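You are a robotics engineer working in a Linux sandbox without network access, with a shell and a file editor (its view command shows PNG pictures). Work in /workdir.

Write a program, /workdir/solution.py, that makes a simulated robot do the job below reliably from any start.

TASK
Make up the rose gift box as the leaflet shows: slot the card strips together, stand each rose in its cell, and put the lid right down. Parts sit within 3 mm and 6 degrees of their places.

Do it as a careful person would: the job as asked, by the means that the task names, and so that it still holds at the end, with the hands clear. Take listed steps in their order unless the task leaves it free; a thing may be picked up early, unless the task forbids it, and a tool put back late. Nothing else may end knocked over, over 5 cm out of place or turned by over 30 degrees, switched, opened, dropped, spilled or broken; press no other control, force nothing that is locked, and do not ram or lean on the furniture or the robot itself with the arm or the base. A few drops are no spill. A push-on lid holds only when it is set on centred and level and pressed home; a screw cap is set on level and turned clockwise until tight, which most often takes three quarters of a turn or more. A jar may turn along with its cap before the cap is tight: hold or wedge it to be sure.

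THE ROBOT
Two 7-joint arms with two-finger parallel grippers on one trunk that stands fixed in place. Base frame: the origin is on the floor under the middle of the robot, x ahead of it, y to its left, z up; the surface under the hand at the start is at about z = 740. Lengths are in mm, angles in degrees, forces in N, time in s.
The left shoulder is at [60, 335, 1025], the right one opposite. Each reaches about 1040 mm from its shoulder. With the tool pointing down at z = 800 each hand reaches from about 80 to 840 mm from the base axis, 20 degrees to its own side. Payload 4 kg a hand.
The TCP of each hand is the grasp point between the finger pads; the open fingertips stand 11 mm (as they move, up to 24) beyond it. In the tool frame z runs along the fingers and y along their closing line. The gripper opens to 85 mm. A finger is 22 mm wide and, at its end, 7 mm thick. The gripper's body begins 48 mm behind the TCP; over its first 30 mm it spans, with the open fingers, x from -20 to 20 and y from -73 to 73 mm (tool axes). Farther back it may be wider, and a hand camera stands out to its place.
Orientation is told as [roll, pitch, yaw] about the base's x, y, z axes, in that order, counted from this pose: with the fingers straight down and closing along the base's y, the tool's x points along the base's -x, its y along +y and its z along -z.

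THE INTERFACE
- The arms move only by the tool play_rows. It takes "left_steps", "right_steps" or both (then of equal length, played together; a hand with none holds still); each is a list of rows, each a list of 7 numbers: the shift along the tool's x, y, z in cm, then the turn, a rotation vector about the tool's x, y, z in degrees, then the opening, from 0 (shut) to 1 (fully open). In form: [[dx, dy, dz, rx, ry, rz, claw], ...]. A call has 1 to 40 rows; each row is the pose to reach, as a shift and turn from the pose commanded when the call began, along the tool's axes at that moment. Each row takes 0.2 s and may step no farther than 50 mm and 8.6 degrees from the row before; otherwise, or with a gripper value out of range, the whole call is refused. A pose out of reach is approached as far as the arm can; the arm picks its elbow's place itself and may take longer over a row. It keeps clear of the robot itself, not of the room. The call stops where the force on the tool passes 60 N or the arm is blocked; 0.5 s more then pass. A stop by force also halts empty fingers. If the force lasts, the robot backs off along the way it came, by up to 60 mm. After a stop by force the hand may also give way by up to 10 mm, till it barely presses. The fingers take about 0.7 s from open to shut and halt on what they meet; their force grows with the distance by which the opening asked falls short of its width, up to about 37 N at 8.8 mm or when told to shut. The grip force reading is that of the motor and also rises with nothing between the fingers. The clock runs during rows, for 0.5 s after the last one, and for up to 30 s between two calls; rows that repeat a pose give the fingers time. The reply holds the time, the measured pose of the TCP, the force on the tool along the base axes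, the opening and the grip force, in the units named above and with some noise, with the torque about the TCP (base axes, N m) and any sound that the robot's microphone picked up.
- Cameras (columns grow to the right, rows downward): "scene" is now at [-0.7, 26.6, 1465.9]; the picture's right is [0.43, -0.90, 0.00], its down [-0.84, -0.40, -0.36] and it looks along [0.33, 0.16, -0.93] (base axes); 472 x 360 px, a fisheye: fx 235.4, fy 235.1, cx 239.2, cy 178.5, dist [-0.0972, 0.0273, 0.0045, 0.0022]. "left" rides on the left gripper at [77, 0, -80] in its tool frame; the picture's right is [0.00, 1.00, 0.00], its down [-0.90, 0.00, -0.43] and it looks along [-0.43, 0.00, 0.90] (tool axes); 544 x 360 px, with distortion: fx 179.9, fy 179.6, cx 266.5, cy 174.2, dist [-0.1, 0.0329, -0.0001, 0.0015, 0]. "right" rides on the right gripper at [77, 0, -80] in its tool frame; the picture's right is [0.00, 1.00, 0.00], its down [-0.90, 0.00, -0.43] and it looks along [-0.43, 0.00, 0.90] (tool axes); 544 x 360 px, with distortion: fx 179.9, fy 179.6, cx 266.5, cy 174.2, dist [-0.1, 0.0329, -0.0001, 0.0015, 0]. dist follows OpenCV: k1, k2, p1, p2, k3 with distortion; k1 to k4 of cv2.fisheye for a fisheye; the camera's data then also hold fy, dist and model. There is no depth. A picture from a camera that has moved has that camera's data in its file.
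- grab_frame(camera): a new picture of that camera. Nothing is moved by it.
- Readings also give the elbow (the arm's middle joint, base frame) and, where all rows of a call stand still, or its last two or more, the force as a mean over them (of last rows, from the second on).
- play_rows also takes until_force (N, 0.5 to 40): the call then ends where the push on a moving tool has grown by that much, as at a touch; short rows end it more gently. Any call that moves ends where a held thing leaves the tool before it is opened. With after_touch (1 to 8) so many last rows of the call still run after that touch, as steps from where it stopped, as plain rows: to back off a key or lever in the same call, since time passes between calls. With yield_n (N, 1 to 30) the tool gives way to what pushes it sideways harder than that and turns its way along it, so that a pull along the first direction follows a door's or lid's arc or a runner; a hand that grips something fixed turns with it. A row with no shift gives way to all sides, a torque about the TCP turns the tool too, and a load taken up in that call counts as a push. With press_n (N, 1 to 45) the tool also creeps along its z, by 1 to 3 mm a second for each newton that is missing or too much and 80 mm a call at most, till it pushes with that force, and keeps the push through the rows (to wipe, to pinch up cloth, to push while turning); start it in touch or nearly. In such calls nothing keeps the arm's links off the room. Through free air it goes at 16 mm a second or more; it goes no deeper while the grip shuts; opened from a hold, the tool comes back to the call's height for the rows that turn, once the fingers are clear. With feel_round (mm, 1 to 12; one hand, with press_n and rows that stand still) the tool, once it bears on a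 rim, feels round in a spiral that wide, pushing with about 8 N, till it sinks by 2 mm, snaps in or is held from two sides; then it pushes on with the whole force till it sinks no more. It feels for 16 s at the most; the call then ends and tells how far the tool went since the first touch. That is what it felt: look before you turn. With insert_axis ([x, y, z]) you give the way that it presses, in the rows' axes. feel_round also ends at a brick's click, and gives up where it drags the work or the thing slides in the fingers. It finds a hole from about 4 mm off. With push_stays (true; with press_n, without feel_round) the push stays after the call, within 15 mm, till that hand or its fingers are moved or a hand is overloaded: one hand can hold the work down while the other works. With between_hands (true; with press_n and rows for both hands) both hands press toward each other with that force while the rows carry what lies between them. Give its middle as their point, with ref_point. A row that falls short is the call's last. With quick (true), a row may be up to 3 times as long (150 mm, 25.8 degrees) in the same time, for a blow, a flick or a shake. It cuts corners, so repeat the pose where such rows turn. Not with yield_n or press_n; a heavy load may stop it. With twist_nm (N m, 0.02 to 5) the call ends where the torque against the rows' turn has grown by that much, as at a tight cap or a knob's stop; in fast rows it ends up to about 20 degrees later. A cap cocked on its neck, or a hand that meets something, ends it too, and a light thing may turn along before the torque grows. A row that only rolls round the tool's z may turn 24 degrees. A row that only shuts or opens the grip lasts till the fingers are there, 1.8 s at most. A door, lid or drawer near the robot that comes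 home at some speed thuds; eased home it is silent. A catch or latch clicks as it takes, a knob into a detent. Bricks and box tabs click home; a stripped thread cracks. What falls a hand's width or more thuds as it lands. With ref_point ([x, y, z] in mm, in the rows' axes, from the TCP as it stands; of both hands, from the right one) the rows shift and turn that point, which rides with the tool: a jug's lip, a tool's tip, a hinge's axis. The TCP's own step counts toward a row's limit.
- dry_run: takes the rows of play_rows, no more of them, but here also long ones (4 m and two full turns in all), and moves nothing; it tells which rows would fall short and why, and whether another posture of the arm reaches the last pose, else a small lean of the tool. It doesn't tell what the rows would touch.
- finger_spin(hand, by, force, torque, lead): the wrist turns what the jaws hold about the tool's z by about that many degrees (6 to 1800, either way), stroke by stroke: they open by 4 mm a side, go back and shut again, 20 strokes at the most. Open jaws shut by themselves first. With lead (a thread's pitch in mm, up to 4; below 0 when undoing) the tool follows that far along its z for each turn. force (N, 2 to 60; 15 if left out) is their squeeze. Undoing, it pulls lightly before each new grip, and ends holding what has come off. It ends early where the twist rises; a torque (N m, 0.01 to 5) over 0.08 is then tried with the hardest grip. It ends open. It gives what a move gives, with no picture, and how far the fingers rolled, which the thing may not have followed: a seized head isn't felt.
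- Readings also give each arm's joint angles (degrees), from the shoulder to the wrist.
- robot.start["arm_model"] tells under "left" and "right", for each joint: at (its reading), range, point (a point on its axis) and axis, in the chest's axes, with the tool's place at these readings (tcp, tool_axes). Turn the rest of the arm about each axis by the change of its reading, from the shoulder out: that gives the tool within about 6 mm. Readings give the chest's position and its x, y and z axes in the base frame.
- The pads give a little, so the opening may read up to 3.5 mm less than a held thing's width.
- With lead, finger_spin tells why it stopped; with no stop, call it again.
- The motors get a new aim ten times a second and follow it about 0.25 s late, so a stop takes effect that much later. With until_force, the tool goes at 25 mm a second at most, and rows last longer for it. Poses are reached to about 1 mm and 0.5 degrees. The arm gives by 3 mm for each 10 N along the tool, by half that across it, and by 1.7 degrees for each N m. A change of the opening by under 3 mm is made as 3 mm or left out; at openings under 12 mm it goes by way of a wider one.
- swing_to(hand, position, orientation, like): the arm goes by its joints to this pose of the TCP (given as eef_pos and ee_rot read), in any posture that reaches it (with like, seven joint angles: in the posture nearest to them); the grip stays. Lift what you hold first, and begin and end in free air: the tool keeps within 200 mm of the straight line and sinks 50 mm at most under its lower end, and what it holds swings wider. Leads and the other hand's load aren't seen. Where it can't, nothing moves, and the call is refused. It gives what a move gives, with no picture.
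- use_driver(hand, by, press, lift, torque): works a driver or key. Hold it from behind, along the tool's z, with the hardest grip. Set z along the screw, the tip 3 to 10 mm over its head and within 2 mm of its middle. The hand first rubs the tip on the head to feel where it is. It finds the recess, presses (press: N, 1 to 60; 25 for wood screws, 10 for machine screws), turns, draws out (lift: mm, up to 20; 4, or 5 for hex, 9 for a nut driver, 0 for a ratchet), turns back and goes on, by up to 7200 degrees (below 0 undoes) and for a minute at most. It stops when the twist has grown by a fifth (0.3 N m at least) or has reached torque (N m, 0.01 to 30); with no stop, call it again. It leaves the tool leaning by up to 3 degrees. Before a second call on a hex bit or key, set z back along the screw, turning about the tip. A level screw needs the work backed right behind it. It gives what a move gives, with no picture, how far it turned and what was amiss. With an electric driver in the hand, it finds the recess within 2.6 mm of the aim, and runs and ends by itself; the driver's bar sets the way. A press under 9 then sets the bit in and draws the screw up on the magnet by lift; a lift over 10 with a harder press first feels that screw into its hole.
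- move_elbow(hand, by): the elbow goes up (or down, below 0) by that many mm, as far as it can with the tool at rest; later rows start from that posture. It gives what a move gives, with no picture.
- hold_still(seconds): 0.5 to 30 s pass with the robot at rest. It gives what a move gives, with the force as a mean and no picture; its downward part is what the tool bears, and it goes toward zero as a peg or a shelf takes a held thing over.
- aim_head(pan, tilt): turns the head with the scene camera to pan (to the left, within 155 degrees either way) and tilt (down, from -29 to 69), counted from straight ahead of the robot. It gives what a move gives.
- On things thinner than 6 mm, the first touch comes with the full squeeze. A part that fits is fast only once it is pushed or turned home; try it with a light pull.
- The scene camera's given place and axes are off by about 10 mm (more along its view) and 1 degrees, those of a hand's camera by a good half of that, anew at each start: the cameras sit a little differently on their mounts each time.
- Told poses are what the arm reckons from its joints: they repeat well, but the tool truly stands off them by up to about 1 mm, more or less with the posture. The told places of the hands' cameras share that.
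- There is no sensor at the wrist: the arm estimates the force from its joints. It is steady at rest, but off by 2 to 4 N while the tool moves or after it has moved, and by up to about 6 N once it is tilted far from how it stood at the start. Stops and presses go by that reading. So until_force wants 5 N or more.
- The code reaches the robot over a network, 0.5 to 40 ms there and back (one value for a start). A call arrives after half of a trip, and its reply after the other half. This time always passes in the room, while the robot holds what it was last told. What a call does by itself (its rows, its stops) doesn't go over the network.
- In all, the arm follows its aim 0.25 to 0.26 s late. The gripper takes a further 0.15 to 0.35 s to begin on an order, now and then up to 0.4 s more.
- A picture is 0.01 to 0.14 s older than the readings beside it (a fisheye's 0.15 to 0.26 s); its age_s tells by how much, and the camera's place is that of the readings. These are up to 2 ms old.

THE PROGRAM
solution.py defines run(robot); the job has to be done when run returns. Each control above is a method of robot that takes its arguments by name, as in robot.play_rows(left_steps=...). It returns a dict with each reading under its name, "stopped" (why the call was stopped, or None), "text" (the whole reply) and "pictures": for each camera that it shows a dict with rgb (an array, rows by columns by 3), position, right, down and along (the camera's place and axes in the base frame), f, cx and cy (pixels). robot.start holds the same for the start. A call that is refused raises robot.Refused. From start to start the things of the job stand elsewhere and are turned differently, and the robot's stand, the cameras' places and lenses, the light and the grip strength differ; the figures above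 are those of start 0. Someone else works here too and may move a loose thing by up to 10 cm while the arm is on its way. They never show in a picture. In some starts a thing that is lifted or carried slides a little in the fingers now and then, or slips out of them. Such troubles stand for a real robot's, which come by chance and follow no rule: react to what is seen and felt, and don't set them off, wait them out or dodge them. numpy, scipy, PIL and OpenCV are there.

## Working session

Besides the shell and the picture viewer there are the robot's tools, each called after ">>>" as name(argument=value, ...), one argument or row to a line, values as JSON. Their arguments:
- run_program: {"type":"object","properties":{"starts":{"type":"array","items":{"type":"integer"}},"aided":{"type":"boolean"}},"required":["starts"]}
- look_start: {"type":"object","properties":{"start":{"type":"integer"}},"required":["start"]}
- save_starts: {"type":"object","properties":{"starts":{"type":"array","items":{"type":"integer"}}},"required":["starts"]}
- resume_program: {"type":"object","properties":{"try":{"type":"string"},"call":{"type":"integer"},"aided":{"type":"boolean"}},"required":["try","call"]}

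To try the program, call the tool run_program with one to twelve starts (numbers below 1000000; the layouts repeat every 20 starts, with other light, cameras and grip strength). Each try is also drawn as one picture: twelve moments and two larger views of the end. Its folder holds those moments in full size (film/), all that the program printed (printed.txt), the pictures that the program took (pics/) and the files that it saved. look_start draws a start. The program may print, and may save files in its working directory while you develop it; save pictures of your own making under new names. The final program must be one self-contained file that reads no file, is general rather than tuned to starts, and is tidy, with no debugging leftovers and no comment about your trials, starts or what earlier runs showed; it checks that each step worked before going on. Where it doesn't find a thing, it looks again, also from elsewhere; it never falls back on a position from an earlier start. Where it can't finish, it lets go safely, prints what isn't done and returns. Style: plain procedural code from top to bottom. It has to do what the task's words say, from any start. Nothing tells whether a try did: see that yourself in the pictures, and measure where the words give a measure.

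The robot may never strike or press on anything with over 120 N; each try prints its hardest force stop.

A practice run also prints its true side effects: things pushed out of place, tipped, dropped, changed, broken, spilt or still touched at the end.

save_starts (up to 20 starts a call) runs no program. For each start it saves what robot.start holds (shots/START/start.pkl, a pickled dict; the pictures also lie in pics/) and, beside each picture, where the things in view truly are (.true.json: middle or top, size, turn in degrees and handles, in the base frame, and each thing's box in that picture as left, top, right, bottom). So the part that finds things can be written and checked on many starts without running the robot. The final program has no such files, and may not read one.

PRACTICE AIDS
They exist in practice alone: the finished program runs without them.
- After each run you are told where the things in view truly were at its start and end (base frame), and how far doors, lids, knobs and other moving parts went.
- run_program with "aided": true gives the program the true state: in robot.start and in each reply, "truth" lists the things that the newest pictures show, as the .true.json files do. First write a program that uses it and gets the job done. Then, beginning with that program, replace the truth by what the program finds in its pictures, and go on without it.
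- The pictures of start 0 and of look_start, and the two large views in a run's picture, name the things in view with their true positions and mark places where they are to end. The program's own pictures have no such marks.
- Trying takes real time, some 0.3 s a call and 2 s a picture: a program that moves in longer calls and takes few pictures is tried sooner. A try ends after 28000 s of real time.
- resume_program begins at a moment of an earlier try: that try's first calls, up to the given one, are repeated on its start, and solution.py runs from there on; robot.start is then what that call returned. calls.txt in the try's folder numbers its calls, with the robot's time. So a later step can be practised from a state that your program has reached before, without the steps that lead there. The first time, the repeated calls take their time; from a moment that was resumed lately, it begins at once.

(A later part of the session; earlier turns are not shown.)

View /tmp/a.png

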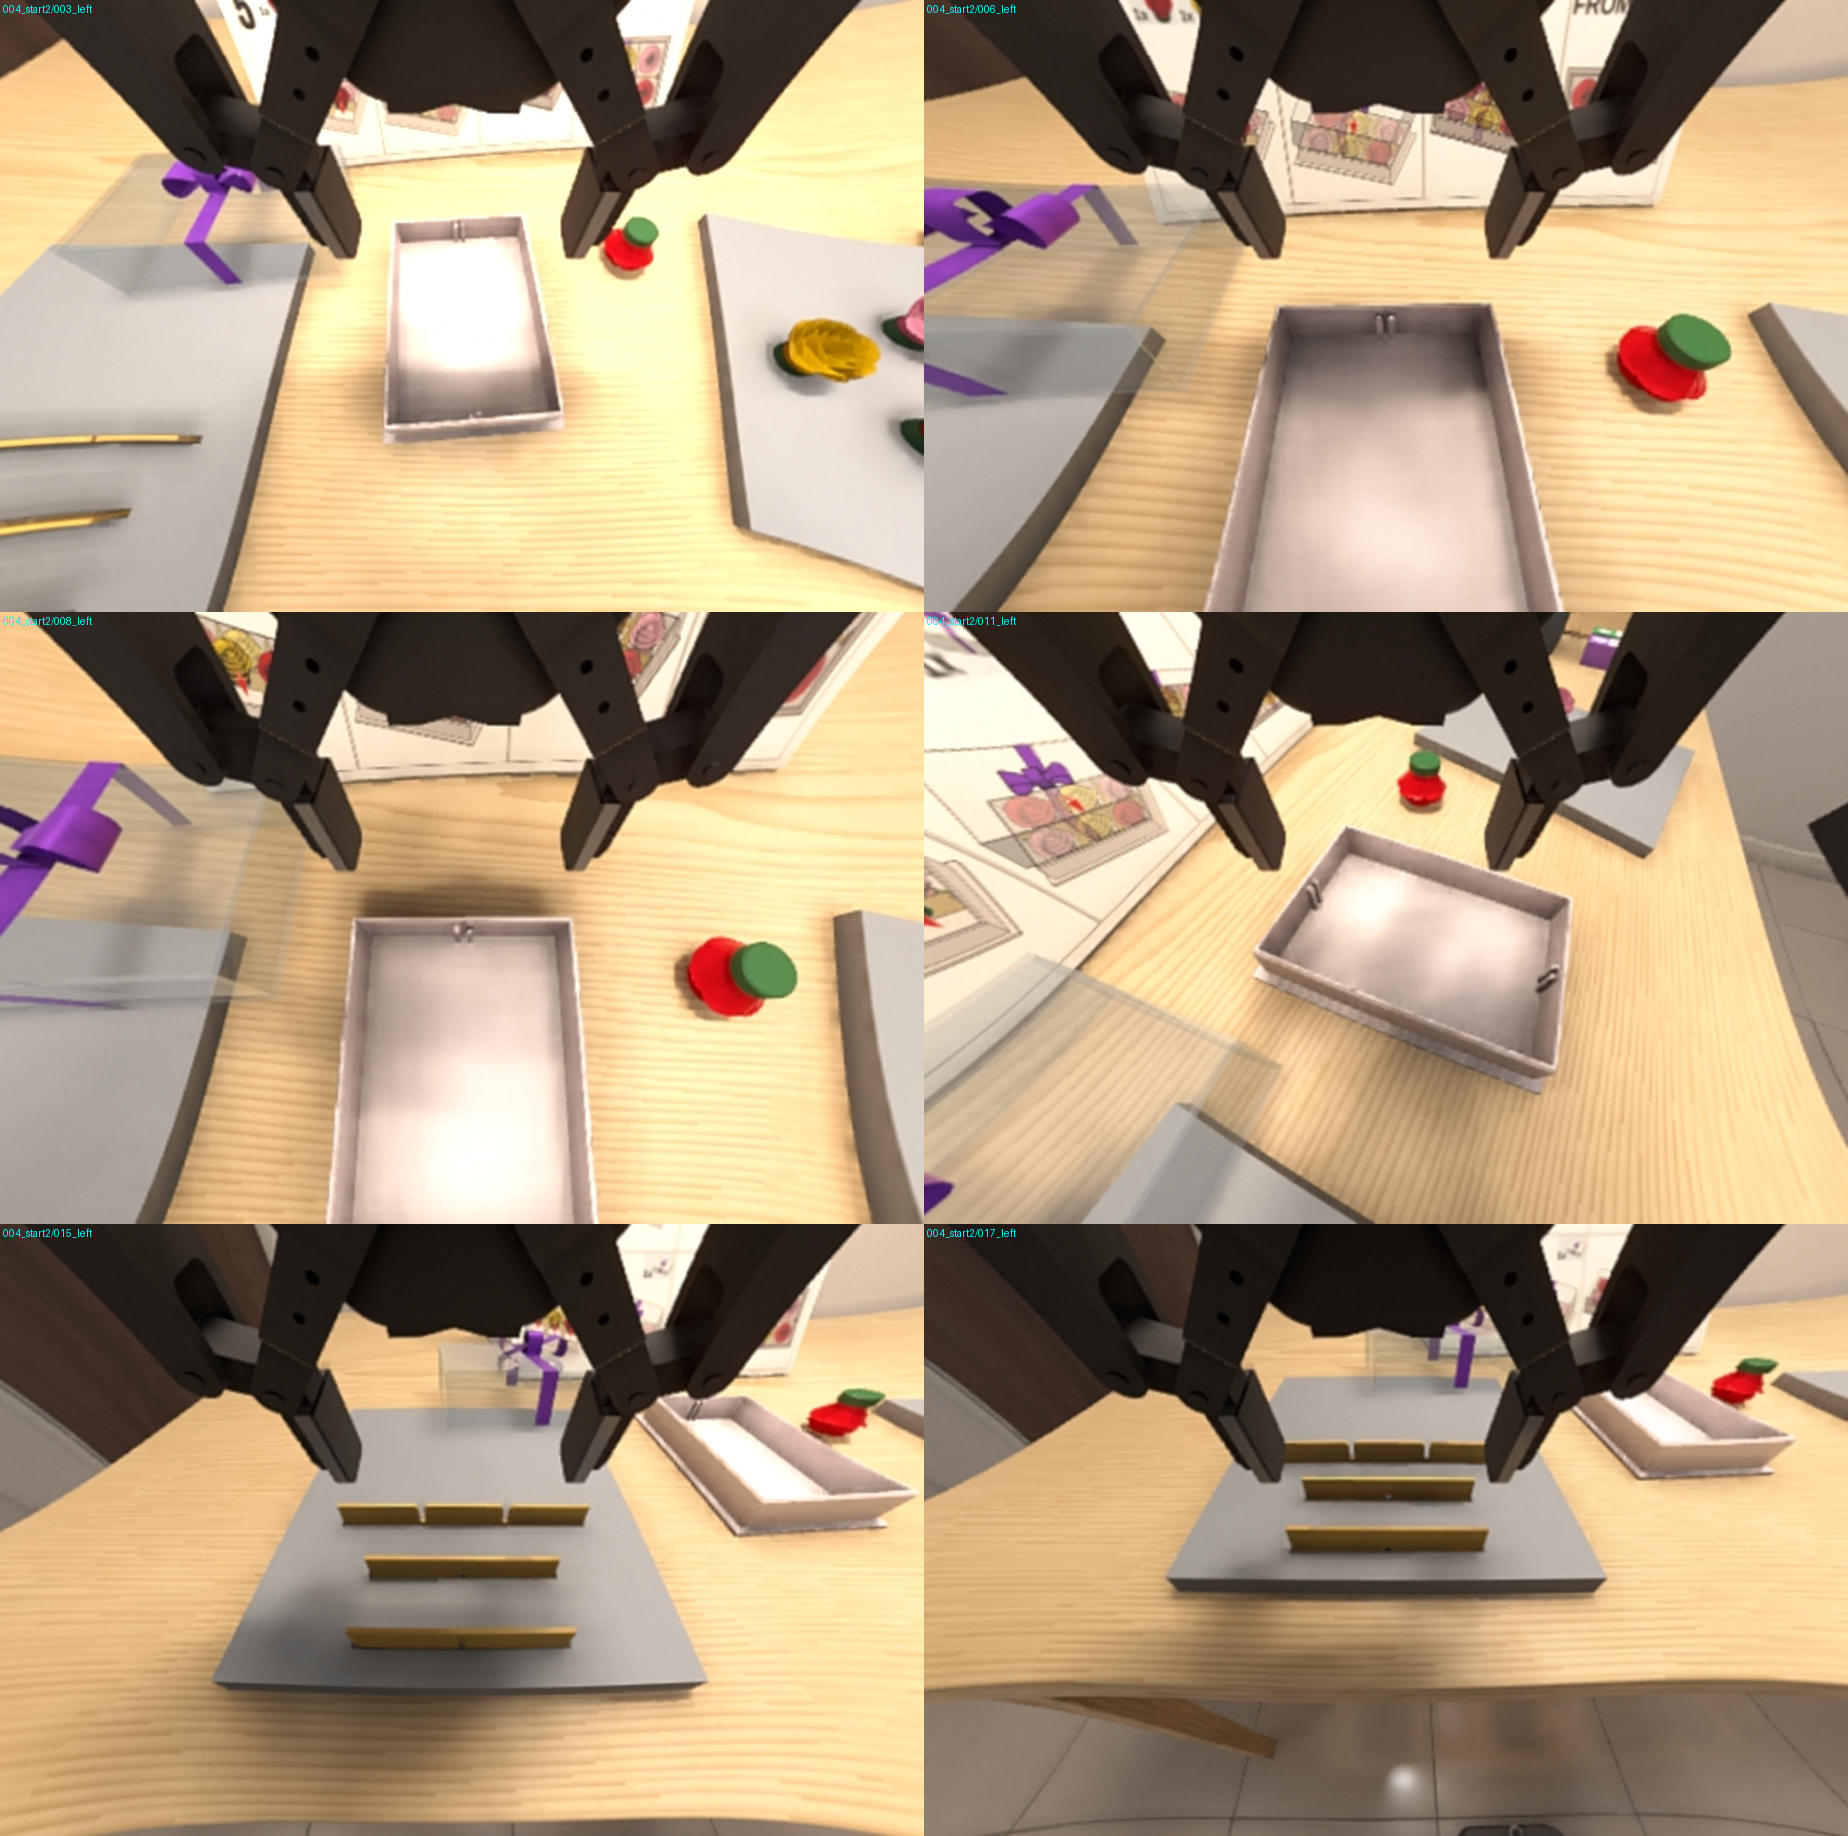

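View /tmp/b.png

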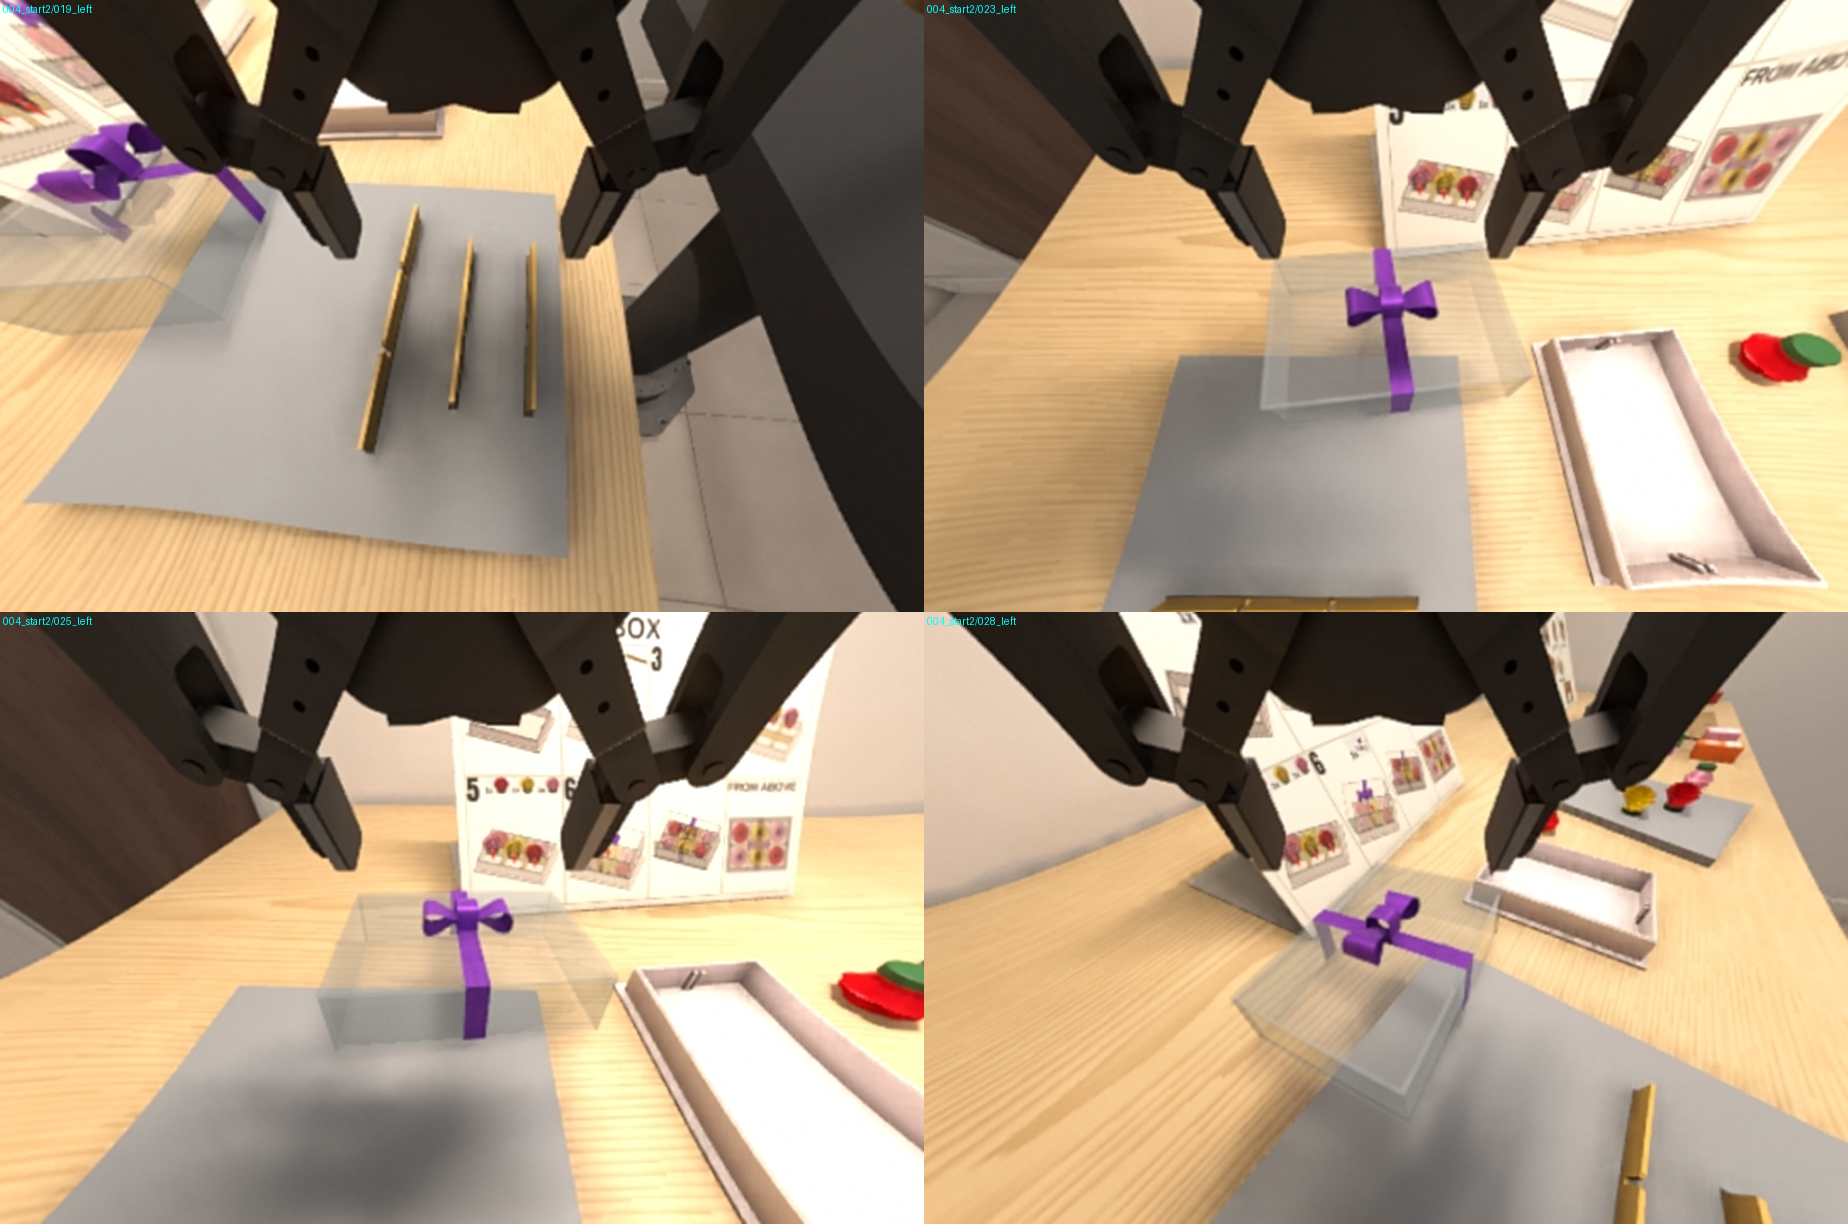

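View /tmp/c.png

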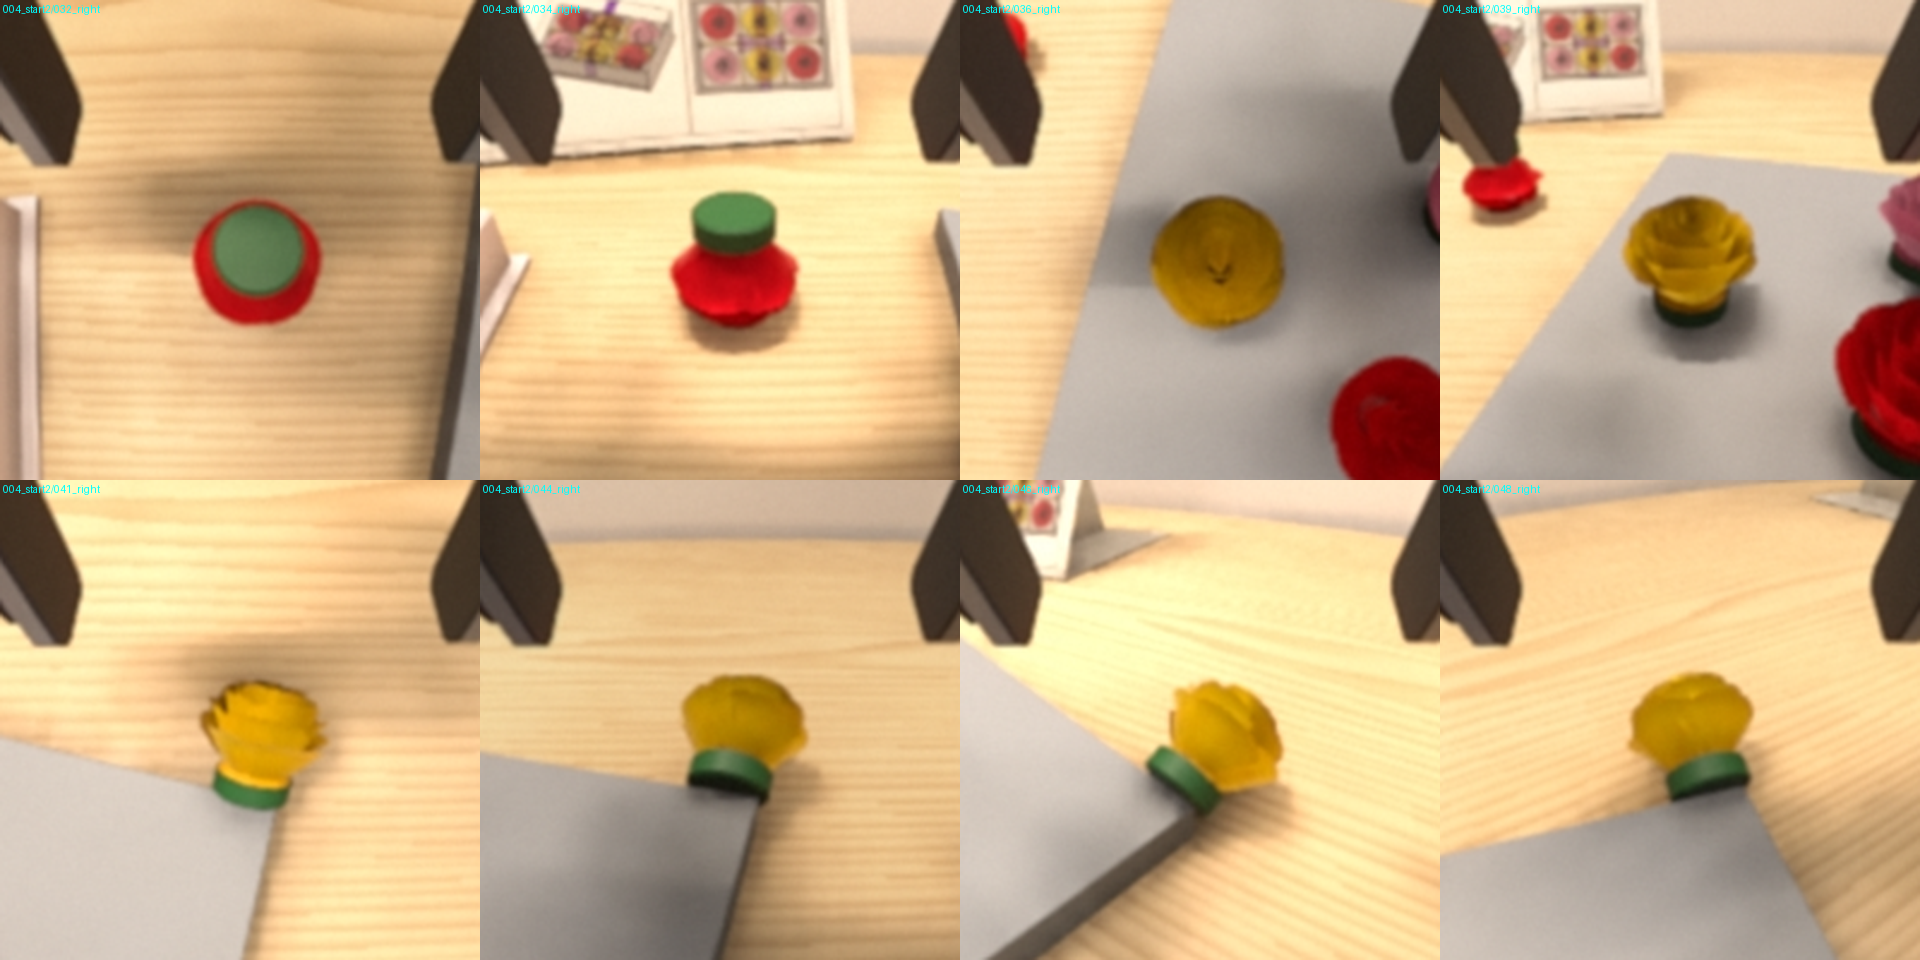

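```bash
cd /workdir; cat > dev/lib0.py <<'EOF'
import numpy as np, cv2, pickle
from scipy.spatial.transform import Rotation as Rot
R0 = np.diag([-1., 1., -1.])
S = {}
def rpy2R(rpy): return Rot.from_euler('xyz', rpy, degrees=True).as_matrix() @ R0
def R2rpy(R): return Rot.from_matrix(R @ R0.T).as_euler('xyz', degrees=True)
def pose(h): return np.array(S['r'][h+'_eef_pos'], float), rpy2R(S['r'][h+'_ee_rot'])
def init(robot):
    S['robot'] = robot; S['r'] = robot.start; S['n'] = 0
    S['claw'] = {h: min(1., robot.start[h+'_grip_width']/85.) for h in ('left', 'right')}
    S['cmd'] = {h: pose(h) for h in ('left', 'right')}
def rows_to(h, p, R, claw=None, step=40., astep=8., hold=0):
    p0, Ra = S['cmd'][h]
    if claw is None: claw = S['claw'][h]
    d = Ra.T @ (np.array(p, float)-p0); rv = Rot.from_matrix(Ra.T @ R).as_rotvec(degrees=True)
    n = int(max(1, np.ceil(np.linalg.norm(d)/step), np.ceil(np.linalg.norm(rv)/astep)))
    rows = [[*(d*k/n/10), *(rv*k/n), claw] for k in range(1, n+1)]
    return [[float(v) for v in r] for r in rows+[rows[-1]]*hold]
def move(h, p, R, claw=None, step=40., astep=8., hold=0, **kw):
    p = np.array(p, float)
    rows = rows_to(h, p, R, claw, step, astep, hold)
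    assert len(rows) <= 40
    if claw is not None: S['claw'][h] = claw
    r = S['robot'].play_rows(**{h+'_steps': rows[:40]}, **kw); S['r'] = r; S['n'] += 1
    q, Rq = pose(h)
    S['cmd'][h] = (p, R) if not r['stopped'] and np.linalg.norm(q-p) < 6 else (q, Rq)
    print(S['n'], h[0], np.round(p, 1), 'err', np.round(q-p, 1), np.round(Rot.from_matrix(Rq @ R.T).as_rotvec(degrees=True), 1), r['stopped'] or '', 'F', r[h+'_ft_force'], 'w', r[h+'_grip_width'], r[h+'_finger_force'], 'J', np.round(r[h+'_joint angles']).astype(int), r.get('sound', ''))
    return r
def grip(h, w, hold=3):
    return move(h, *S['cmd'][h], claw=w/85., hold=hold)
def snap(h):
    S['n'] += 1
    r = S['robot'].grab_frame(camera=h); S['truth'] = r.get('truth'); return r
def tell(name):
    for t in S['truth'] or []:
        if name in t['name']: print('   ', t['name'], t['centre'], t['yaw'], t['tilt'])
CAM = np.array([77., 0, -80]); ALONG = np.array([-0.431, 0, 0.902])
def look(h, target, dist, rpy):
    R = rpy2R(rpy)
    p = np.array(target, float) - R @ ALONG*dist - R @ CAM
    return move(h, p, R)
def things(name): return [t for t in S['robot'].start['truth'] if t['name'] == name]
EOF
cat > dev/e1.py <<'EOF'
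def run(robot):
    init(robot)
    h = 'right'
    R = rpy2R([0, 0, 0])
    for w in (85, 42, 25, 0):
        move(h, [420, -120, 790], R, claw=w/85., hold=2)
        r = move(h, [420, -120, 740], R, step=2.5, until_force=5)
        print(r['text'] if w == 85 else '')
        move(h, [420, -120, 790], R)
    move(h, [420, -120, 850], R, claw=0.8)
    # small steps
    for d in (0.3, 0.6, 1.0, 0.6, 0.3, 0.):
        move(h, [420+d, -120+d, 850], R)
    move(h, [530, -245, 850], R, claw=0.7)
    for tip in (791, 788, 785, 780, 770, 765, 757):
        move(h, [530, -245, tip+22], R, claw=0.6)
        r = grip(h, 0)
        snap(h); tell('rose') if tip == 757 else 0
        grip(h, 55)
    move(h, [530, -245, 900], R)
EOF
cat dev/lib0.py dev/e1.py > solution.py
```

```text
(no output)
```

>>> run_program(
  starts=[2],
  aided=true,
)

```text
start 2: the program ran to its end; ended at 64 s after 49 calls; force stops 0; side effects: none; picture: runs/005_start2/film.png
truly, at the start (base frame, mm): gift tray middle [570.0, 1.0, 755.0], turned -176.0 degrees; long card strip middle [478.0, 252.0, 757.0], turned -90.0 degrees; short card strip middle [438.0, 252.0, 757.0], turned -90.0 degrees; short card strip middle [398.0, 252.0, 757.0], turned -90.0 degrees; rolled rose middle [632.0, -140.0, 760.0], turned 99.0 degrees; rolled rose middle [530.0, -245.0, 774.0], turned -7.0 degrees; rolled rose middle [551.0, -339.0, 774.0], turned -13.0 degrees; rolled rose middle [442.0, -477.0, 760.0], turned -58.0 degrees; rolled rose middle [646.0, -449.0, 760.0], turned 55.0 degrees; rolled rose middle [477.0, -301.0, 774.0], turned -103.0 degrees; clear lid middle [654.0, 191.0, 785.0], turned 97.0 degrees; card strip board middle [508.0, 252.0, 747.0], turned -90.0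 degrees; gift rose board middle [525.0, -312.0, 747.0], turned -103.0 degrees; gift box leaflet middle [862.0, -2.0, 873.0], turned -82.0 degrees
truly, at the end (base frame, mm): gift tray middle [570.0, 1.0, 755.0], turned -176.0 degrees; long card strip middle [478.0, 252.0, 757.0], turned -90.0 degrees; short card strip middle [438.0, 252.0, 757.0], turned -90.0 degrees; short card strip middle [398.0, 252.0, 757.0], turned -90.0 degrees; rolled rose middle [632.0, -140.0, 760.0], turned 99.0 degrees; rolled rose middle [530.0, -245.0, 774.0], turned -6.0 degrees; rolled rose middle [551.0, -339.0, 774.0], turned -13.0 degrees; rolled rose middle [442.0, -477.0, 760.0], turned -58.0 degrees; rolled rose middle [646.0, -449.0, 760.0], turned 55.0 degrees; rolled rose middle [477.0, -301.0, 774.0], turned -103.0 degrees; clear lid middle [654.0, 191.0, 785.0], turned 97.0 degrees; gift rose board middle [525.0, -312.0, 747.0], turned -103.0 degrees; card strip board middle [508.0, 252.0, 747.0], turned -90.0 degrees; gift box leaflet middle [862.0, -2.0, 873.0], turned -82.0 degrees
 [ 530. -245.  810.] err [ 0.4  0.  -0.4] [ 0.1 -0.1  0.1]  F [0.5, -1.4, 0.8] w 55.3 0.1 J [-20  51 -50  97  47  55 131] 
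29 r [ 530. -245.  807.] err [-0.4  0.1 -0.5] [ 0.1 -0.1  0.1]  F [0.6, 0.7, 0.1] w 51.1 0.0 J [-20  51 -50  98  47  55 131] 
30 r [ 530. -245.  807.] err [-0.3  0.2 -0.4] [ 0.1 -0.1  0.1]  F [0.5, 1.0, 0.0] w 41.2 29.9 J [-20  51 -50  98  47  55 131] 
32 r [ 530. -245.  807.] err [-0.3  0.2 -0.4] [ 0.1 -0.1  0.1]  F [-0.1, -1.6, 0.2] w 55.3 0.0 J [-20  51 -50  98  47  55 131] 
33 r [ 530. -245.  802.] err [-0.2  0.  -0.8] [ 0.1 -0.1  0.2]  F [-0.3, 0.2, 0.3] w 51.1 0.1 J [-19  52 -50  98  47  54 131] 
34 r [ 530. -245.  802.] err [-0.1  0.  -0.5] [ 0.2 -0.1  0.2]  F [0.1, 0.7, 0.8] w 41.9 29.7 J [-19  52 -50  98  47  54 131] 
36 r [ 530. -245.  802.] err [-0.1  0.  -0.5] [ 0.2 -0.1  0.2]  F [-0.1, 0.7, 0.5] w 55.6 0.0 J [-19  52 -50  98  47  54 131] 
37 r [ 530. -245.  792.] err [-0.1 -0.6 -0.6] [ 0.2 -0.1  0.2]  F [0.2, 0.9, -2.0] w 51.7 0.0 J [-19  52 -49  98  48  53 130] 
38 r [ 530. -245.  792.] err [-0.1 -0.6 -0.5] [ 0.2 -0.1  0.2]  F [0.5, 1.1, -2.0] w 41.9 29.9 J [-19  52 -49  98  48  53 130] 
40 r [ 530. -245.  792.] err [-0.1 -0.6 -0.5] [ 0.2 -0.1  0.2]  F [0.6, 0.8, -2.0] w 55.6 0.0 J [-19  52 -49  98  48  53 130] 
41 r [ 530. -245.  787.] err [ 0.4 -0.7 -0.2] [ 0.2 -0.1  0.2]  F [-0.1, -0.2, -1.7] w 51.7 0.1 J [-19  53 -49  98  49  52 130] 
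42 r [ 530. -245.  787.] err [ 0.3 -0.5 -0.1] [ 0.2 -0.1  0.1]  F [-0.8, 0.3, -0.9] w 41.9 30.3 J [-19  53 -49  98  49  52 130] 
44 r [ 530. -245.  787.] err [ 0.3 -0.5 -0.1] [ 0.2 -0.1  0.1]  F [-0.8, 0.2, -0.9] w 55.3 0.1 J [-19  53 -49  98  49  52 130] 
45 r [ 530. -245.  779.] err [-0.2 -0.6 -0.6] [ 0.2 -0.1  0.1]  F [-1.5, 0.5, 0.5] w 51.1 0.1 J [-18  54 -48  98  49  52 129] 
46 r [ 530. -245.  779.] err [-0.2 -0.6 -0.4] [ 0.2 -0.1  0.1]  F [-1.4, 0.3, 0.9] w 41.6 29.2 J [-18  54 -48  98  49  52 129] 
    rolled rose [632.0, -140.0, 760.0] 99.0 180
    rolled rose [530.0, -245.0, 774.0] -6.0 0
    rolled rose [551.0, -339.0, 774.0] -13.0 0
    rolled rose [442.0, -477.0, 760.0] -58.0 180
    rolled rose [646.0, -449.0, 760.0] 55.0 67
    rolled rose [477.0, -301.0, 774.0] -103.0 0
    gift rose board [525.0, -312.0, 747.0] -103.0 0
48 r [ 530. -245.  779.] err [-0.2 -0.6 -0.4] [ 0.2 -0.1  0.1]  F [-1.4, 0.4, 0.4] w 55.3 0.0 J [-18  54 -48  98  49  52 129] 
49 r [ 530. -245.  900.] err [ 0.  -0.6 -0.5] [ 0.2 -0.1  0.1]  F [0.4, -0.4, -0.9] w 55.3 0.1 J [-23  44 -56  92  39  66 137]
```

```bash
cd /workdir; cat $(ls -d runs/* | tail -1)/printed.txt
```

```text
1 r [ 420. -120.  790.] err [-1.   0.1  0.6] [ 0.  -0.1  0.1]  F [0.4, -0.8, 0.2] w 85.1 0.1 J [ -1  47 -48 110  49  46 105] 
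2 r [ 420. -120.  740.] err [-0.1 -0.1 18.7] [-0.1 -0.1 -0. ] stopped in row 15 (right hand): the force on the tool changed by as much as was asked; the commanded pose now lies on the row's line, as far along as the tool got F [-1.8, 1.4, -0.2] w 85.1 0.4 J [  1  50 -44 111  53  42 102] 
time: 6.0
left_eef_pos: [519.0, 160.8, 983.2]
left_ee_rot: [0.0, -0.1, 0.1]
left_ft_force: [-0.3, 0.1, 0.1]
left_moment: [-0.04, -0.11, 0.0]
left_grip_width: 85.1
left_finger_force: 0.0
left_joint angles: [-4.6, 33.4, -41.9, 81.3, 22.5, 73.7, 141.1]
left_elbow: [287.0, 355.0, 1378.0]
right_eef_pos: [419.9, -120.1, 758.7]
right_ee_rot: [-0.1, -0.1, 0.0]
right_ft_force: [-1.8, 1.4, -0.2]
right_moment: [-0.07, -0.19, -0.04]
right_grip_width: 85.1
right_finger_force: 0.4
right_joint angles: [1.4, 50.0, -44.2, 111.2, 53.2, 42.0, 101.9]
right_elbow: [379.1, -330.3, 1299.0]
right joints allow a turn about the tool's z of: [360.0, -90.0]
chest position: [0.1, -0.1, 1024.7]
chest axes: [[1.0, 0.0, 0.0], [0.0, 1.0, 0.0], [0.0, 0.0, 1.0]]
head pan, tilt: [0.7, 55.6]
stopped in row 15 (right hand): the force on the tool changed by as much as was asked; the commanded pose now lies on the row's line, as far along as the tool got
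3 r [ 420. -120.  790.] err [ 0.  -0.1  0.3] [ 0.2  0.1 -0. ]  F [0.3, 0.0, -1.0] w 85.1 0.1 J [ -1  47 -48 110  49  46 105] 
4 r [ 420. -120.  790.] err [-0.5  0.  -0.2] [ 0.2  0.1 -0. ]  F [-0.5, -0.3, 0.6] w 42.5 0.1 J [ -1  47 -48 110  49  46 105] 
5 r [ 420. -120.  740.] err [-0.1  0.1 22.1] [ 0.1  0.1 -0. ] stopped in row 13 (right hand): the force on the tool changed by as much as was asked; the commanded pose now lies on the row's line, as far along as the tool got F [-1.2, 0.1, 0.2] w 42.5 0.1 J [  1  50 -45 111  52  42 103] 

6 r [ 420. -120.  790.] err [-0.2 -0.7 -0.1] [0.2 0.  0. ]  F [-0.1, -1.0, -0.1] w 42.5 0.1 J [ -1  47 -48 110  49  46 105] 
7 r [ 420. -120.  790.] err [-0.2 -0.7 -0.1] [0.2 0.  0. ]  F [0.0, -1.1, -0.3] w 25.2 0.1 J [ -1  47 -48 110  49  46 105] 
8 r [ 420. -120.  740.] err [-0.2 -0.3 24. ] [0.2 0.  0. ] stopped in row 12 (right hand): the force on the tool changed by as much as was asked; the commanded pose now lies on the row's line, as far along as the tool got F [1.3, -0.6, 1.4] w 25.2 0.0 J [  1  49 -45 111  52  42 103] 

9 r [ 420. -120.  790.] err [0.6 0.4 0.3] [-0.3  0.   0. ]  F [0.0, 0.6, -1.3] w 25.2 0.0 J [  0  47 -48 110  49  46 105] 
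10 r [ 420. -120.  790.] err [-0.4  0.3 -0.3] [-0.3  0.   0. ]  F [-0.7, 0.1, -2.8] w 0.0 21.2 J [  0  47 -48 110  49  46 105] 
11 r [ 420. -120.  740.] err [ 0.2  0.4 43.5] [-0.3  0.   0. ] stopped in row 4 (right hand): the force on the tool changed by as much as was asked; the commanded pose now lies on the row's line, as far along as the tool got F [-0.4, 2.4, 0.6] w 0.0 21.6 J [  0  48 -47 110  50  45 104] 

12 r [ 420. -120.  790.] err [0.  0.1 0.2] [0.2 0.  0. ]  F [-1.7, -0.7, -3.5] w 0.0 21.5 J [ -1  47 -48 110  49  46 105] 
13 r [ 420. -120.  850.] err [ 0.5 -0.9 -0.3] [0. 0. 0.]  F [-0.5, 0.0, 0.9] w 68.8 0.4 J [ -5  42 -54 107  42  53 111] 
14 r [ 420.3 -119.7  850. ] err [-0.2 -0.8 -0.5] [-0.1  0.1  0.1]  F [-1.3, 0.0, -0.1] w 68.8 0.0 J [ -5  42 -54 107  42  54 111] 
15 r [ 420.6 -119.4  850. ] err [ 0.7 -0.8 -0.3] [-0.1  0.1  0.1]  F [0.5, 0.4, -0.4] w 68.8 0.0 J [ -5  42 -54 107  42  54 111] 
16 r [ 421. -119.  850.] err [ 0.3 -0.2 -0.5] [-0.1  0.1  0.1]  F [0.1, -0.2, 0.1] w 68.8 0.0 J [ -4  42 -54 107  42  54 111] 
17 r [ 420.6 -119.4  850. ] err [ 0.6  0.2 -0.5] [-0.1  0.1  0.1]  F [0.2, -0.2, -0.1] w 68.8 0.1 J [ -4  42 -54 107  42  54 111] 
18 r [ 420.3 -119.7  850. ] err [-0.4 -0.5 -0.3] [-0.1  0.1  0.1]  F [0.9, 0.2, 0.0] w 68.8 0.0 J [ -5  42 -54 107  42  54 111] 
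19 r [ 420. -120.  850.] err [ 0.1 -0.1 -0.2] [-0.1  0.1  0.1]  F [0.9, 0.6, 0.3] w 68.8 0.1 J [ -5  42 -54 107  42  54 111] 
20 r [ 530. -245.  850.] err [-0.3 -0.1 -0.7] [0.1 0.3 0.1]  F [-0.5, -0.7, 1.1] w 59.6 0.0 J [-21  48 -54  95  43  60 134] 
21 r [ 530. -245.  813.] err [ 0.  -0.3 -0.2] [ 0.1 -0.1  0.1]  F [-0.4, 0.5, 0.3] w 50.8 0.1 J [-20  51 -51  97  46  56 131] 
22 r [ 530. -245.  813.] err [-0.1 -0.2 -0.1] [ 0.1 -0.1  0.1]  F [-0.7, -0.9, 0.7] w 31.1 29.6 J [-20  51 -51  97  46  56 131] 
24 r [ 530. -245.  813.] err [-0.1 -0.2 -0.1] [ 0.1 -0.1  0.1]  F [-1.7, 1.8, 0.1] w 55.3 0.1 J [-20  51 -51  97  46  56 131] 
25 r [ 530. -245.  810.] err [ 0.3  0.  -0.5] [ 0.1 -0.1  0.1]  F [-1.7, -0.2, 1.5] w 51.1 0.0 J [-20  51 -50  97  47  55 131] 
26 r [ 530. -245.  810.] err [ 0.4  0.  -0.5] [ 0.1 -0.1  0.1]  F [-1.2, -0.6, 1.1] w 36.4 29.7 J [-20  51 -50  97  47  55 131] 
28 r [ 530. -245.  810.] err [ 0.4  0.  -0.4] [ 0.1 -0.1  0.1]  F [0.5, -1.4, 0.8] w 55.3 0.1 J [-20  51 -50  97  47  55 131] 
29 r [ 530. -245.  807.] err [-0.4  0.1 -0.5] [ 0.1 -0.1  0.1]  F [0.6, 0.7, 0.1] w 51.1 0.0 J [-20  51 -50  98  47  55 131] 
30 r [ 530. -245.  807.] err [-0.3  0.2 -0.4] [ 0.1 -0.1  0.1]  F [0.5, 1.0, 0.0] w 41.2 29.9 J [-20  51 -50  98  47  55 131] 
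32 r [ 530. -245.  807.] err [-0.3  0.2 -0.4] [ 0.1 -0.1  0.1]  F [-0.1, -1.6, 0.2] w 55.3 0.0 J [-20  51 -50  98  47  55 131] 
33 r [ 530. -245.  802.] err [-0.2  0.  -0.8] [ 0.1 -0.1  0.2]  F [-0.3, 0.2, 0.3] w 51.1 0.1 J [-19  52 -50  98  47  54 131] 
34 r [ 530. -245.  802.] err [-0.1  0.  -0.5] [ 0.2 -0.1  0.2]  F [0.1, 0.7, 0.8] w 41.9 29.7 J [-19  52 -50  98  47  54 131] 
36 r [ 530. -245.  802.] err [-0.1  0.  -0.5] [ 0.2 -0.1  0.2]  F [-0.1, 0.7, 0.5] w 55.6 0.0 J [-19  52 -50  98  47  54 131] 
37 r [ 530. -245.  792.] err [-0.1 -0.6 -0.6] [ 0.2 -0.1  0.2]  F [0.2, 0.9, -2.0] w 51.7 0.0 J [-19  52 -49  98  48  53 130] 
38 r [ 530. -245.  792.] err [-0.1 -0.6 -0.5] [ 0.2 -0.1  0.2]  F [0.5, 1.1, -2.0] w 41.9 29.9 J [-19  52 -49  98  48  53 130] 
40 r [ 530. -245.  792.] err [-0.1 -0.6 -0.5] [ 0.2 -0.1  0.2]  F [0.6, 0.8, -2.0] w 55.6 0.0 J [-19  52 -49  98  48  53 130] 
41 r [ 530. -245.  787.] err [ 0.4 -0.7 -0.2] [ 0.2 -0.1  0.2]  F [-0.1, -0.2, -1.7] w 51.7 0.1 J [-19  53 -49  98  49  52 130] 
42 r [ 530. -245.  787.] err [ 0.3 -0.5 -0.1] [ 0.2 -0.1  0.1]  F [-0.8, 0.3, -0.9] w 41.9 30.3 J [-19  53 -49  98  49  52 130] 
44 r [ 530. -245.  787.] err [ 0.3 -0.5 -0.1] [ 0.2 -0.1  0.1]  F [-0.8, 0.2, -0.9] w 55.3 0.1 J [-19  53 -49  98  49  52 130] 
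45 r [ 530. -245.  779.] err [-0.2 -0.6 -0.6] [ 0.2 -0.1  0.1]  F [-1.5, 0.5, 0.5] w 51.1 0.1 J [-18  54 -48  98  49  52 129] 
46 r [ 530. -245.  779.] err [-0.2 -0.6 -0.4] [ 0.2 -0.1  0.1]  F [-1.4, 0.3, 0.9] w 41.6 29.2 J [-18  54 -48  98  49  52 129] 
    rolled rose [632.0, -140.0, 760.0] 99.0 180
    rolled rose [530.0, -245.0, 774.0] -6.0 0
    rolled rose [551.0, -339.0, 774.0] -13.0 0
    rolled rose [442.0, -477.0, 760.0] -58.0 180
    rolled rose [646.0, -449.0, 760.0] 55.0 67
    rolled rose [477.0, -301.0, 774.0] -103.0 0
    gift rose board [525.0, -312.0, 747.0] -103.0 0
48 r [ 530. -245.  779.] err [-0.2 -0.6 -0.4] [ 0.2 -0.1  0.1]  F [-1.4, 0.4, 0.4] w 55.3 0.0 J [-18  54 -48  98  49  52 129] 
49 r [ 530. -245.  900.] err [ 0.  -0.6 -0.5] [ 0.2 -0.1  0.1]  F [0.4, -0.4, -0.9] w 55.3 0.1 J [-23  44 -56  92  39  66 137] 
```

```bash
cd /workdir; sed -i "s/r\['stopped'\] or ''/(r['stopped'] or '')[:70]/" dev/lib0.py; cat > dev/e1.py <<'EOF'
def run(robot):
    init(robot)
    h = 'left'
    tr = things('gift tray')[0]; c = np.array(tr['centre'][:2]); ty = tr['yaw'] % 180
    u = np.array([np.cos(np.radians(ty)), np.sin(np.radians(ty))]); v = np.array([-u[1], u[0]])
    move('right', [*(c-v*150), 850], rpy2R([0, -25, ty+90-360*(ty+90>180)-0]) if 0 else rpy2R([0,0,0])) if 0 else 0
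    def strip(t, off, pc, yaw):
        sy = t['yaw'] % 180; d = np.array([np.cos(np.radians(sy)), np.sin(np.radians(sy))])
        p = np.array(t['centre'][:2])+d*off; R = rpy2R([0, 0, sy])
        move(h, [*p, 860], R, claw=25/85)
        move(h, [*p, 783], R, step=20); snap(h)
        grip(h, 0)
        move(h, [*p, 800], R, step=4); move(h, [*p, 850], R); snap(h); tell('strip')
        d = np.array([np.cos(np.radians(yaw)), np.sin(np.radians(yaw))]); p = pc+d*off; R = rpy2R([0, 0, yaw])
        move(h, [*p, 850], R); move(h, [*p, 815], R); snap(h)
        move(h, [*p, 778], R, step=2, until_force=8); snap(h); tell('strip'); tell('tray')
        grip(h, 14); move(h, [*p, 860], R); snap(h); tell('strip'); tell('tray')
    strip(things('long card strip')[0], 0, c, ty)
    strip(things('short card strip')[0], 26, c+u*26.3, ty+90)
    strip(things('short card strip')[1], 26, c-u*26.3, ty+90)
    for yaw in (0, 45, 90, 135, 180):
        look(h, [*c, 760], 170, [0, 0, ty+yaw]); snap(h)
    t = things('clear lid')[0]; p = np.array(t['centre'])
    R = rpy2R([0, 0, t['yaw'] % 180])
    move(h, [*c, 930], R, claw=0.6)
    move(h, [p[0], p[1], 900], R); snap(h)
    move(h, [p[0], p[1], 860], R); snap(h)
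EOF
cat dev/lib0.py dev/e1.py > solution.py
```

```text
(no output)
```

>>> run_program(
  starts=[2],
  aided=true,
)

```text
start 2: the program ran to its end; ended at 72 s after 60 calls; force stops 0; side effects: none; picture: runs/006_start2/film.png
truly, at the start (base frame, mm): gift tray middle [570.0, 1.0, 755.0], turned -176.0 degrees; long card strip middle [478.0, 252.0, 757.0], turned -90.0 degrees; short card strip middle [438.0, 252.0, 757.0], turned -90.0 degrees; short card strip middle [398.0, 252.0, 757.0], turned -90.0 degrees; rolled rose middle [632.0, -140.0, 760.0], turned 99.0 degrees; rolled rose middle [530.0, -245.0, 774.0], turned -7.0 degrees; rolled rose middle [551.0, -339.0, 774.0], turned -13.0 degrees; rolled rose middle [442.0, -477.0, 760.0], turned -58.0 degrees; rolled rose middle [646.0, -449.0, 760.0], turned 55.0 degrees; rolled rose middle [477.0, -301.0, 774.0], turned -103.0 degrees; clear lid middle [654.0, 191.0, 785.0], turned 97.0 degrees; card strip board middle [508.0, 252.0, 747.0], turned -90.0 degrees; gift rose board middle [525.0, -312.0, 747.0], turned -103.0 degrees; gift box leaflet middle [862.0, -2.0, 873.0], turned -82.0 degrees
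truly, at the end (base frame, mm): gift tray middle [569.0, 1.0, 755.0], turned -176.0 degrees; long card strip middle [569.0, 1.0, 757.0], turned -176.0 degrees; short card strip middle [595.0, 2.0, 757.0], turned -86.0 degrees; short card strip middle [543.0, -1.0, 757.0], turned -86.0 degrees; rolled rose middle [632.0, -140.0, 760.0], turned 99.0 degrees; rolled rose middle [530.0, -245.0, 774.0], turned -7.0 degrees; rolled rose middle [551.0, -339.0, 774.0], turned -13.0 degrees; rolled rose middle [442.0, -477.0, 760.0], turned -58.0 degrees; rolled rose middle [646.0, -449.0, 760.0], turned 55.0 degrees; rolled rose middle [477.0, -301.0, 774.0], turned -103.0 degrees; clear lid middle [654.0, 191.0, 785.0], turned 97.0 degrees; card strip board middle [507.0, 252.0, 747.0], turned -90.0 degrees; gift box leaflet middle [862.0, -2.0, 873.0], turned -82.0 degrees; gift rose board middle [525.0, -312.0, 747.0], turned -103.0 degrees
8. 278. 850.] err [-0.1 -0.3  0.6] [0.2 0.2 0.1]  F [-0.3, 0.5, 0.3] w 2.3 24.0 J [ -7  24 -21 121  14  37  67] 
    long card strip [570.0, 1.0, 757.0] -176.0 0
    short card strip [596.0, 3.0, 757.0] -86.0 0
    short card strip [397.0, 251.0, 824.0] -90.0 0
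    card strip board [507.0, 252.0, 747.0] -90.0 0
38 l [542.   25.1 850. ] err [-0.6 -0.  -1.5] [ 0.3  0.  -0.3]  F [-0.4, 1.2, 0.1] w 2.3 23.9 J [ 23  47 -17  75  15  60  44] 
39 l [542.   25.1 815. ] err [ 0.1 -0.3 -0.2] [ 0.1 -0.2 -0.3]  F [0.5, 0.6, 0.7] w 2.3 24.6 J [ 24  50 -17  77  15  56  43] 
41 l [542.   25.1 778. ] err [-0.6 -0.5  5.6] [ 0.1 -0.1 -0.2] stopped in row 19 (left hand): the force on the tool changed by as muc F [-0.1, 0.8, 2.1] w 2.3 24.1 J [ 24  52 -16  78  16  52  42] 
    long card strip [569.0, 1.0, 757.0] -176.0 0
    short card strip [595.0, 3.0, 757.0] -86.0 3
    short card strip [543.0, -1.0, 757.0] -86.0 0
    card strip board [507.0, 252.0, 747.0] -90.0 0
    gift tray [570.0, 1.0, 755.0] -176.0 0
43 l [541.4  24.6 783.6] err [-0.1  0.7  0. ] [0.1 0.5 0. ]  F [1.3, -0.9, 1.6] w 14.0 0.1 J [ 24  52 -16  77  16  53  43] 
44 l [542.   25.1 860. ] err [0.5 0.6 0.5] [-0.   0.3  0.2]  F [-0.9, 0.1, -1.2] w 14.0 0.1 J [ 23  46 -18  74  14  62  44] 
    long card strip [569.0, 1.0, 757.0] -176.0 0
    short card strip [595.0, 2.0, 757.0] -86.0 3
    short card strip [543.0, -1.0, 757.0] -86.0 0
    card strip board [507.0, 252.0, 747.0] -90.0 0
    gift tray [569.0, 1.0, 755.0] -176.0 0
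46 l [573.7   1.3 833.3] err [ 1.   0.4 -0. ] [-0.   0.3  0.2]  F [-1.7, 0.7, 0.0] w 14.0 0.1 J [ 16  58 -37  64  33  69 124] 
48 l [572.4   3.8 833.3] err [ 0.7  0.7 -0.5] [-0.1  0.3  0.3]  F [-0.8, 0.3, 0.5] w 14.0 0.0 J [ 20  55 -27  65  24  66  84] 
50 l [569.7   4.7 833.3] err [ 0.6 -0.  -0.3] [-0.   0.5 -0. ]  F [-0.1, 1.2, 0.3] w 14.0 0.0 J [ 24  53 -17  66  15  64  44] 
52 l [567.2   3.4 833.3] err [ 0.2 -0.1 -0.5] [-0.1  0.3  0.1]  F [-0.7, 0.0, 0.4] w 14.0 0.1 J [30 51 -6 67  5 62  5] 
54 l [5.663e+02 7.000e-01 8.333e+02] err [0.7 0.4 0.3] [0.2 0.3 0.2]  F [-0.5, -0.4, -0.3] w 14.0 0.2 J [ 35  51   5  67  -4  63 -34] 
56 l [570.   1. 930.] err [ 0.9  0.7 -0.6] [0.2 0.3 0.2]  F [-0.7, 0.2, 0.6] w 50.8 0.1 J [ 26  48 -16  57  12  77  43] 
57 l [654. 191. 900.] err [ 0.1  0.2 -0.3] [-0.   0.4  0.2]  F [-1.6, 0.4, -0.3] w 50.8 0.1 J [  6  49 -16  60  13  73  62] 
59 l [654. 191. 860.] err [-0.1  0.8 -0.7] [0.2 0.3 0.2]  F [-0.8, 0.8, -0.2] w 50.8 0.1 J [  6  52 -16  63  13  68  62]
```

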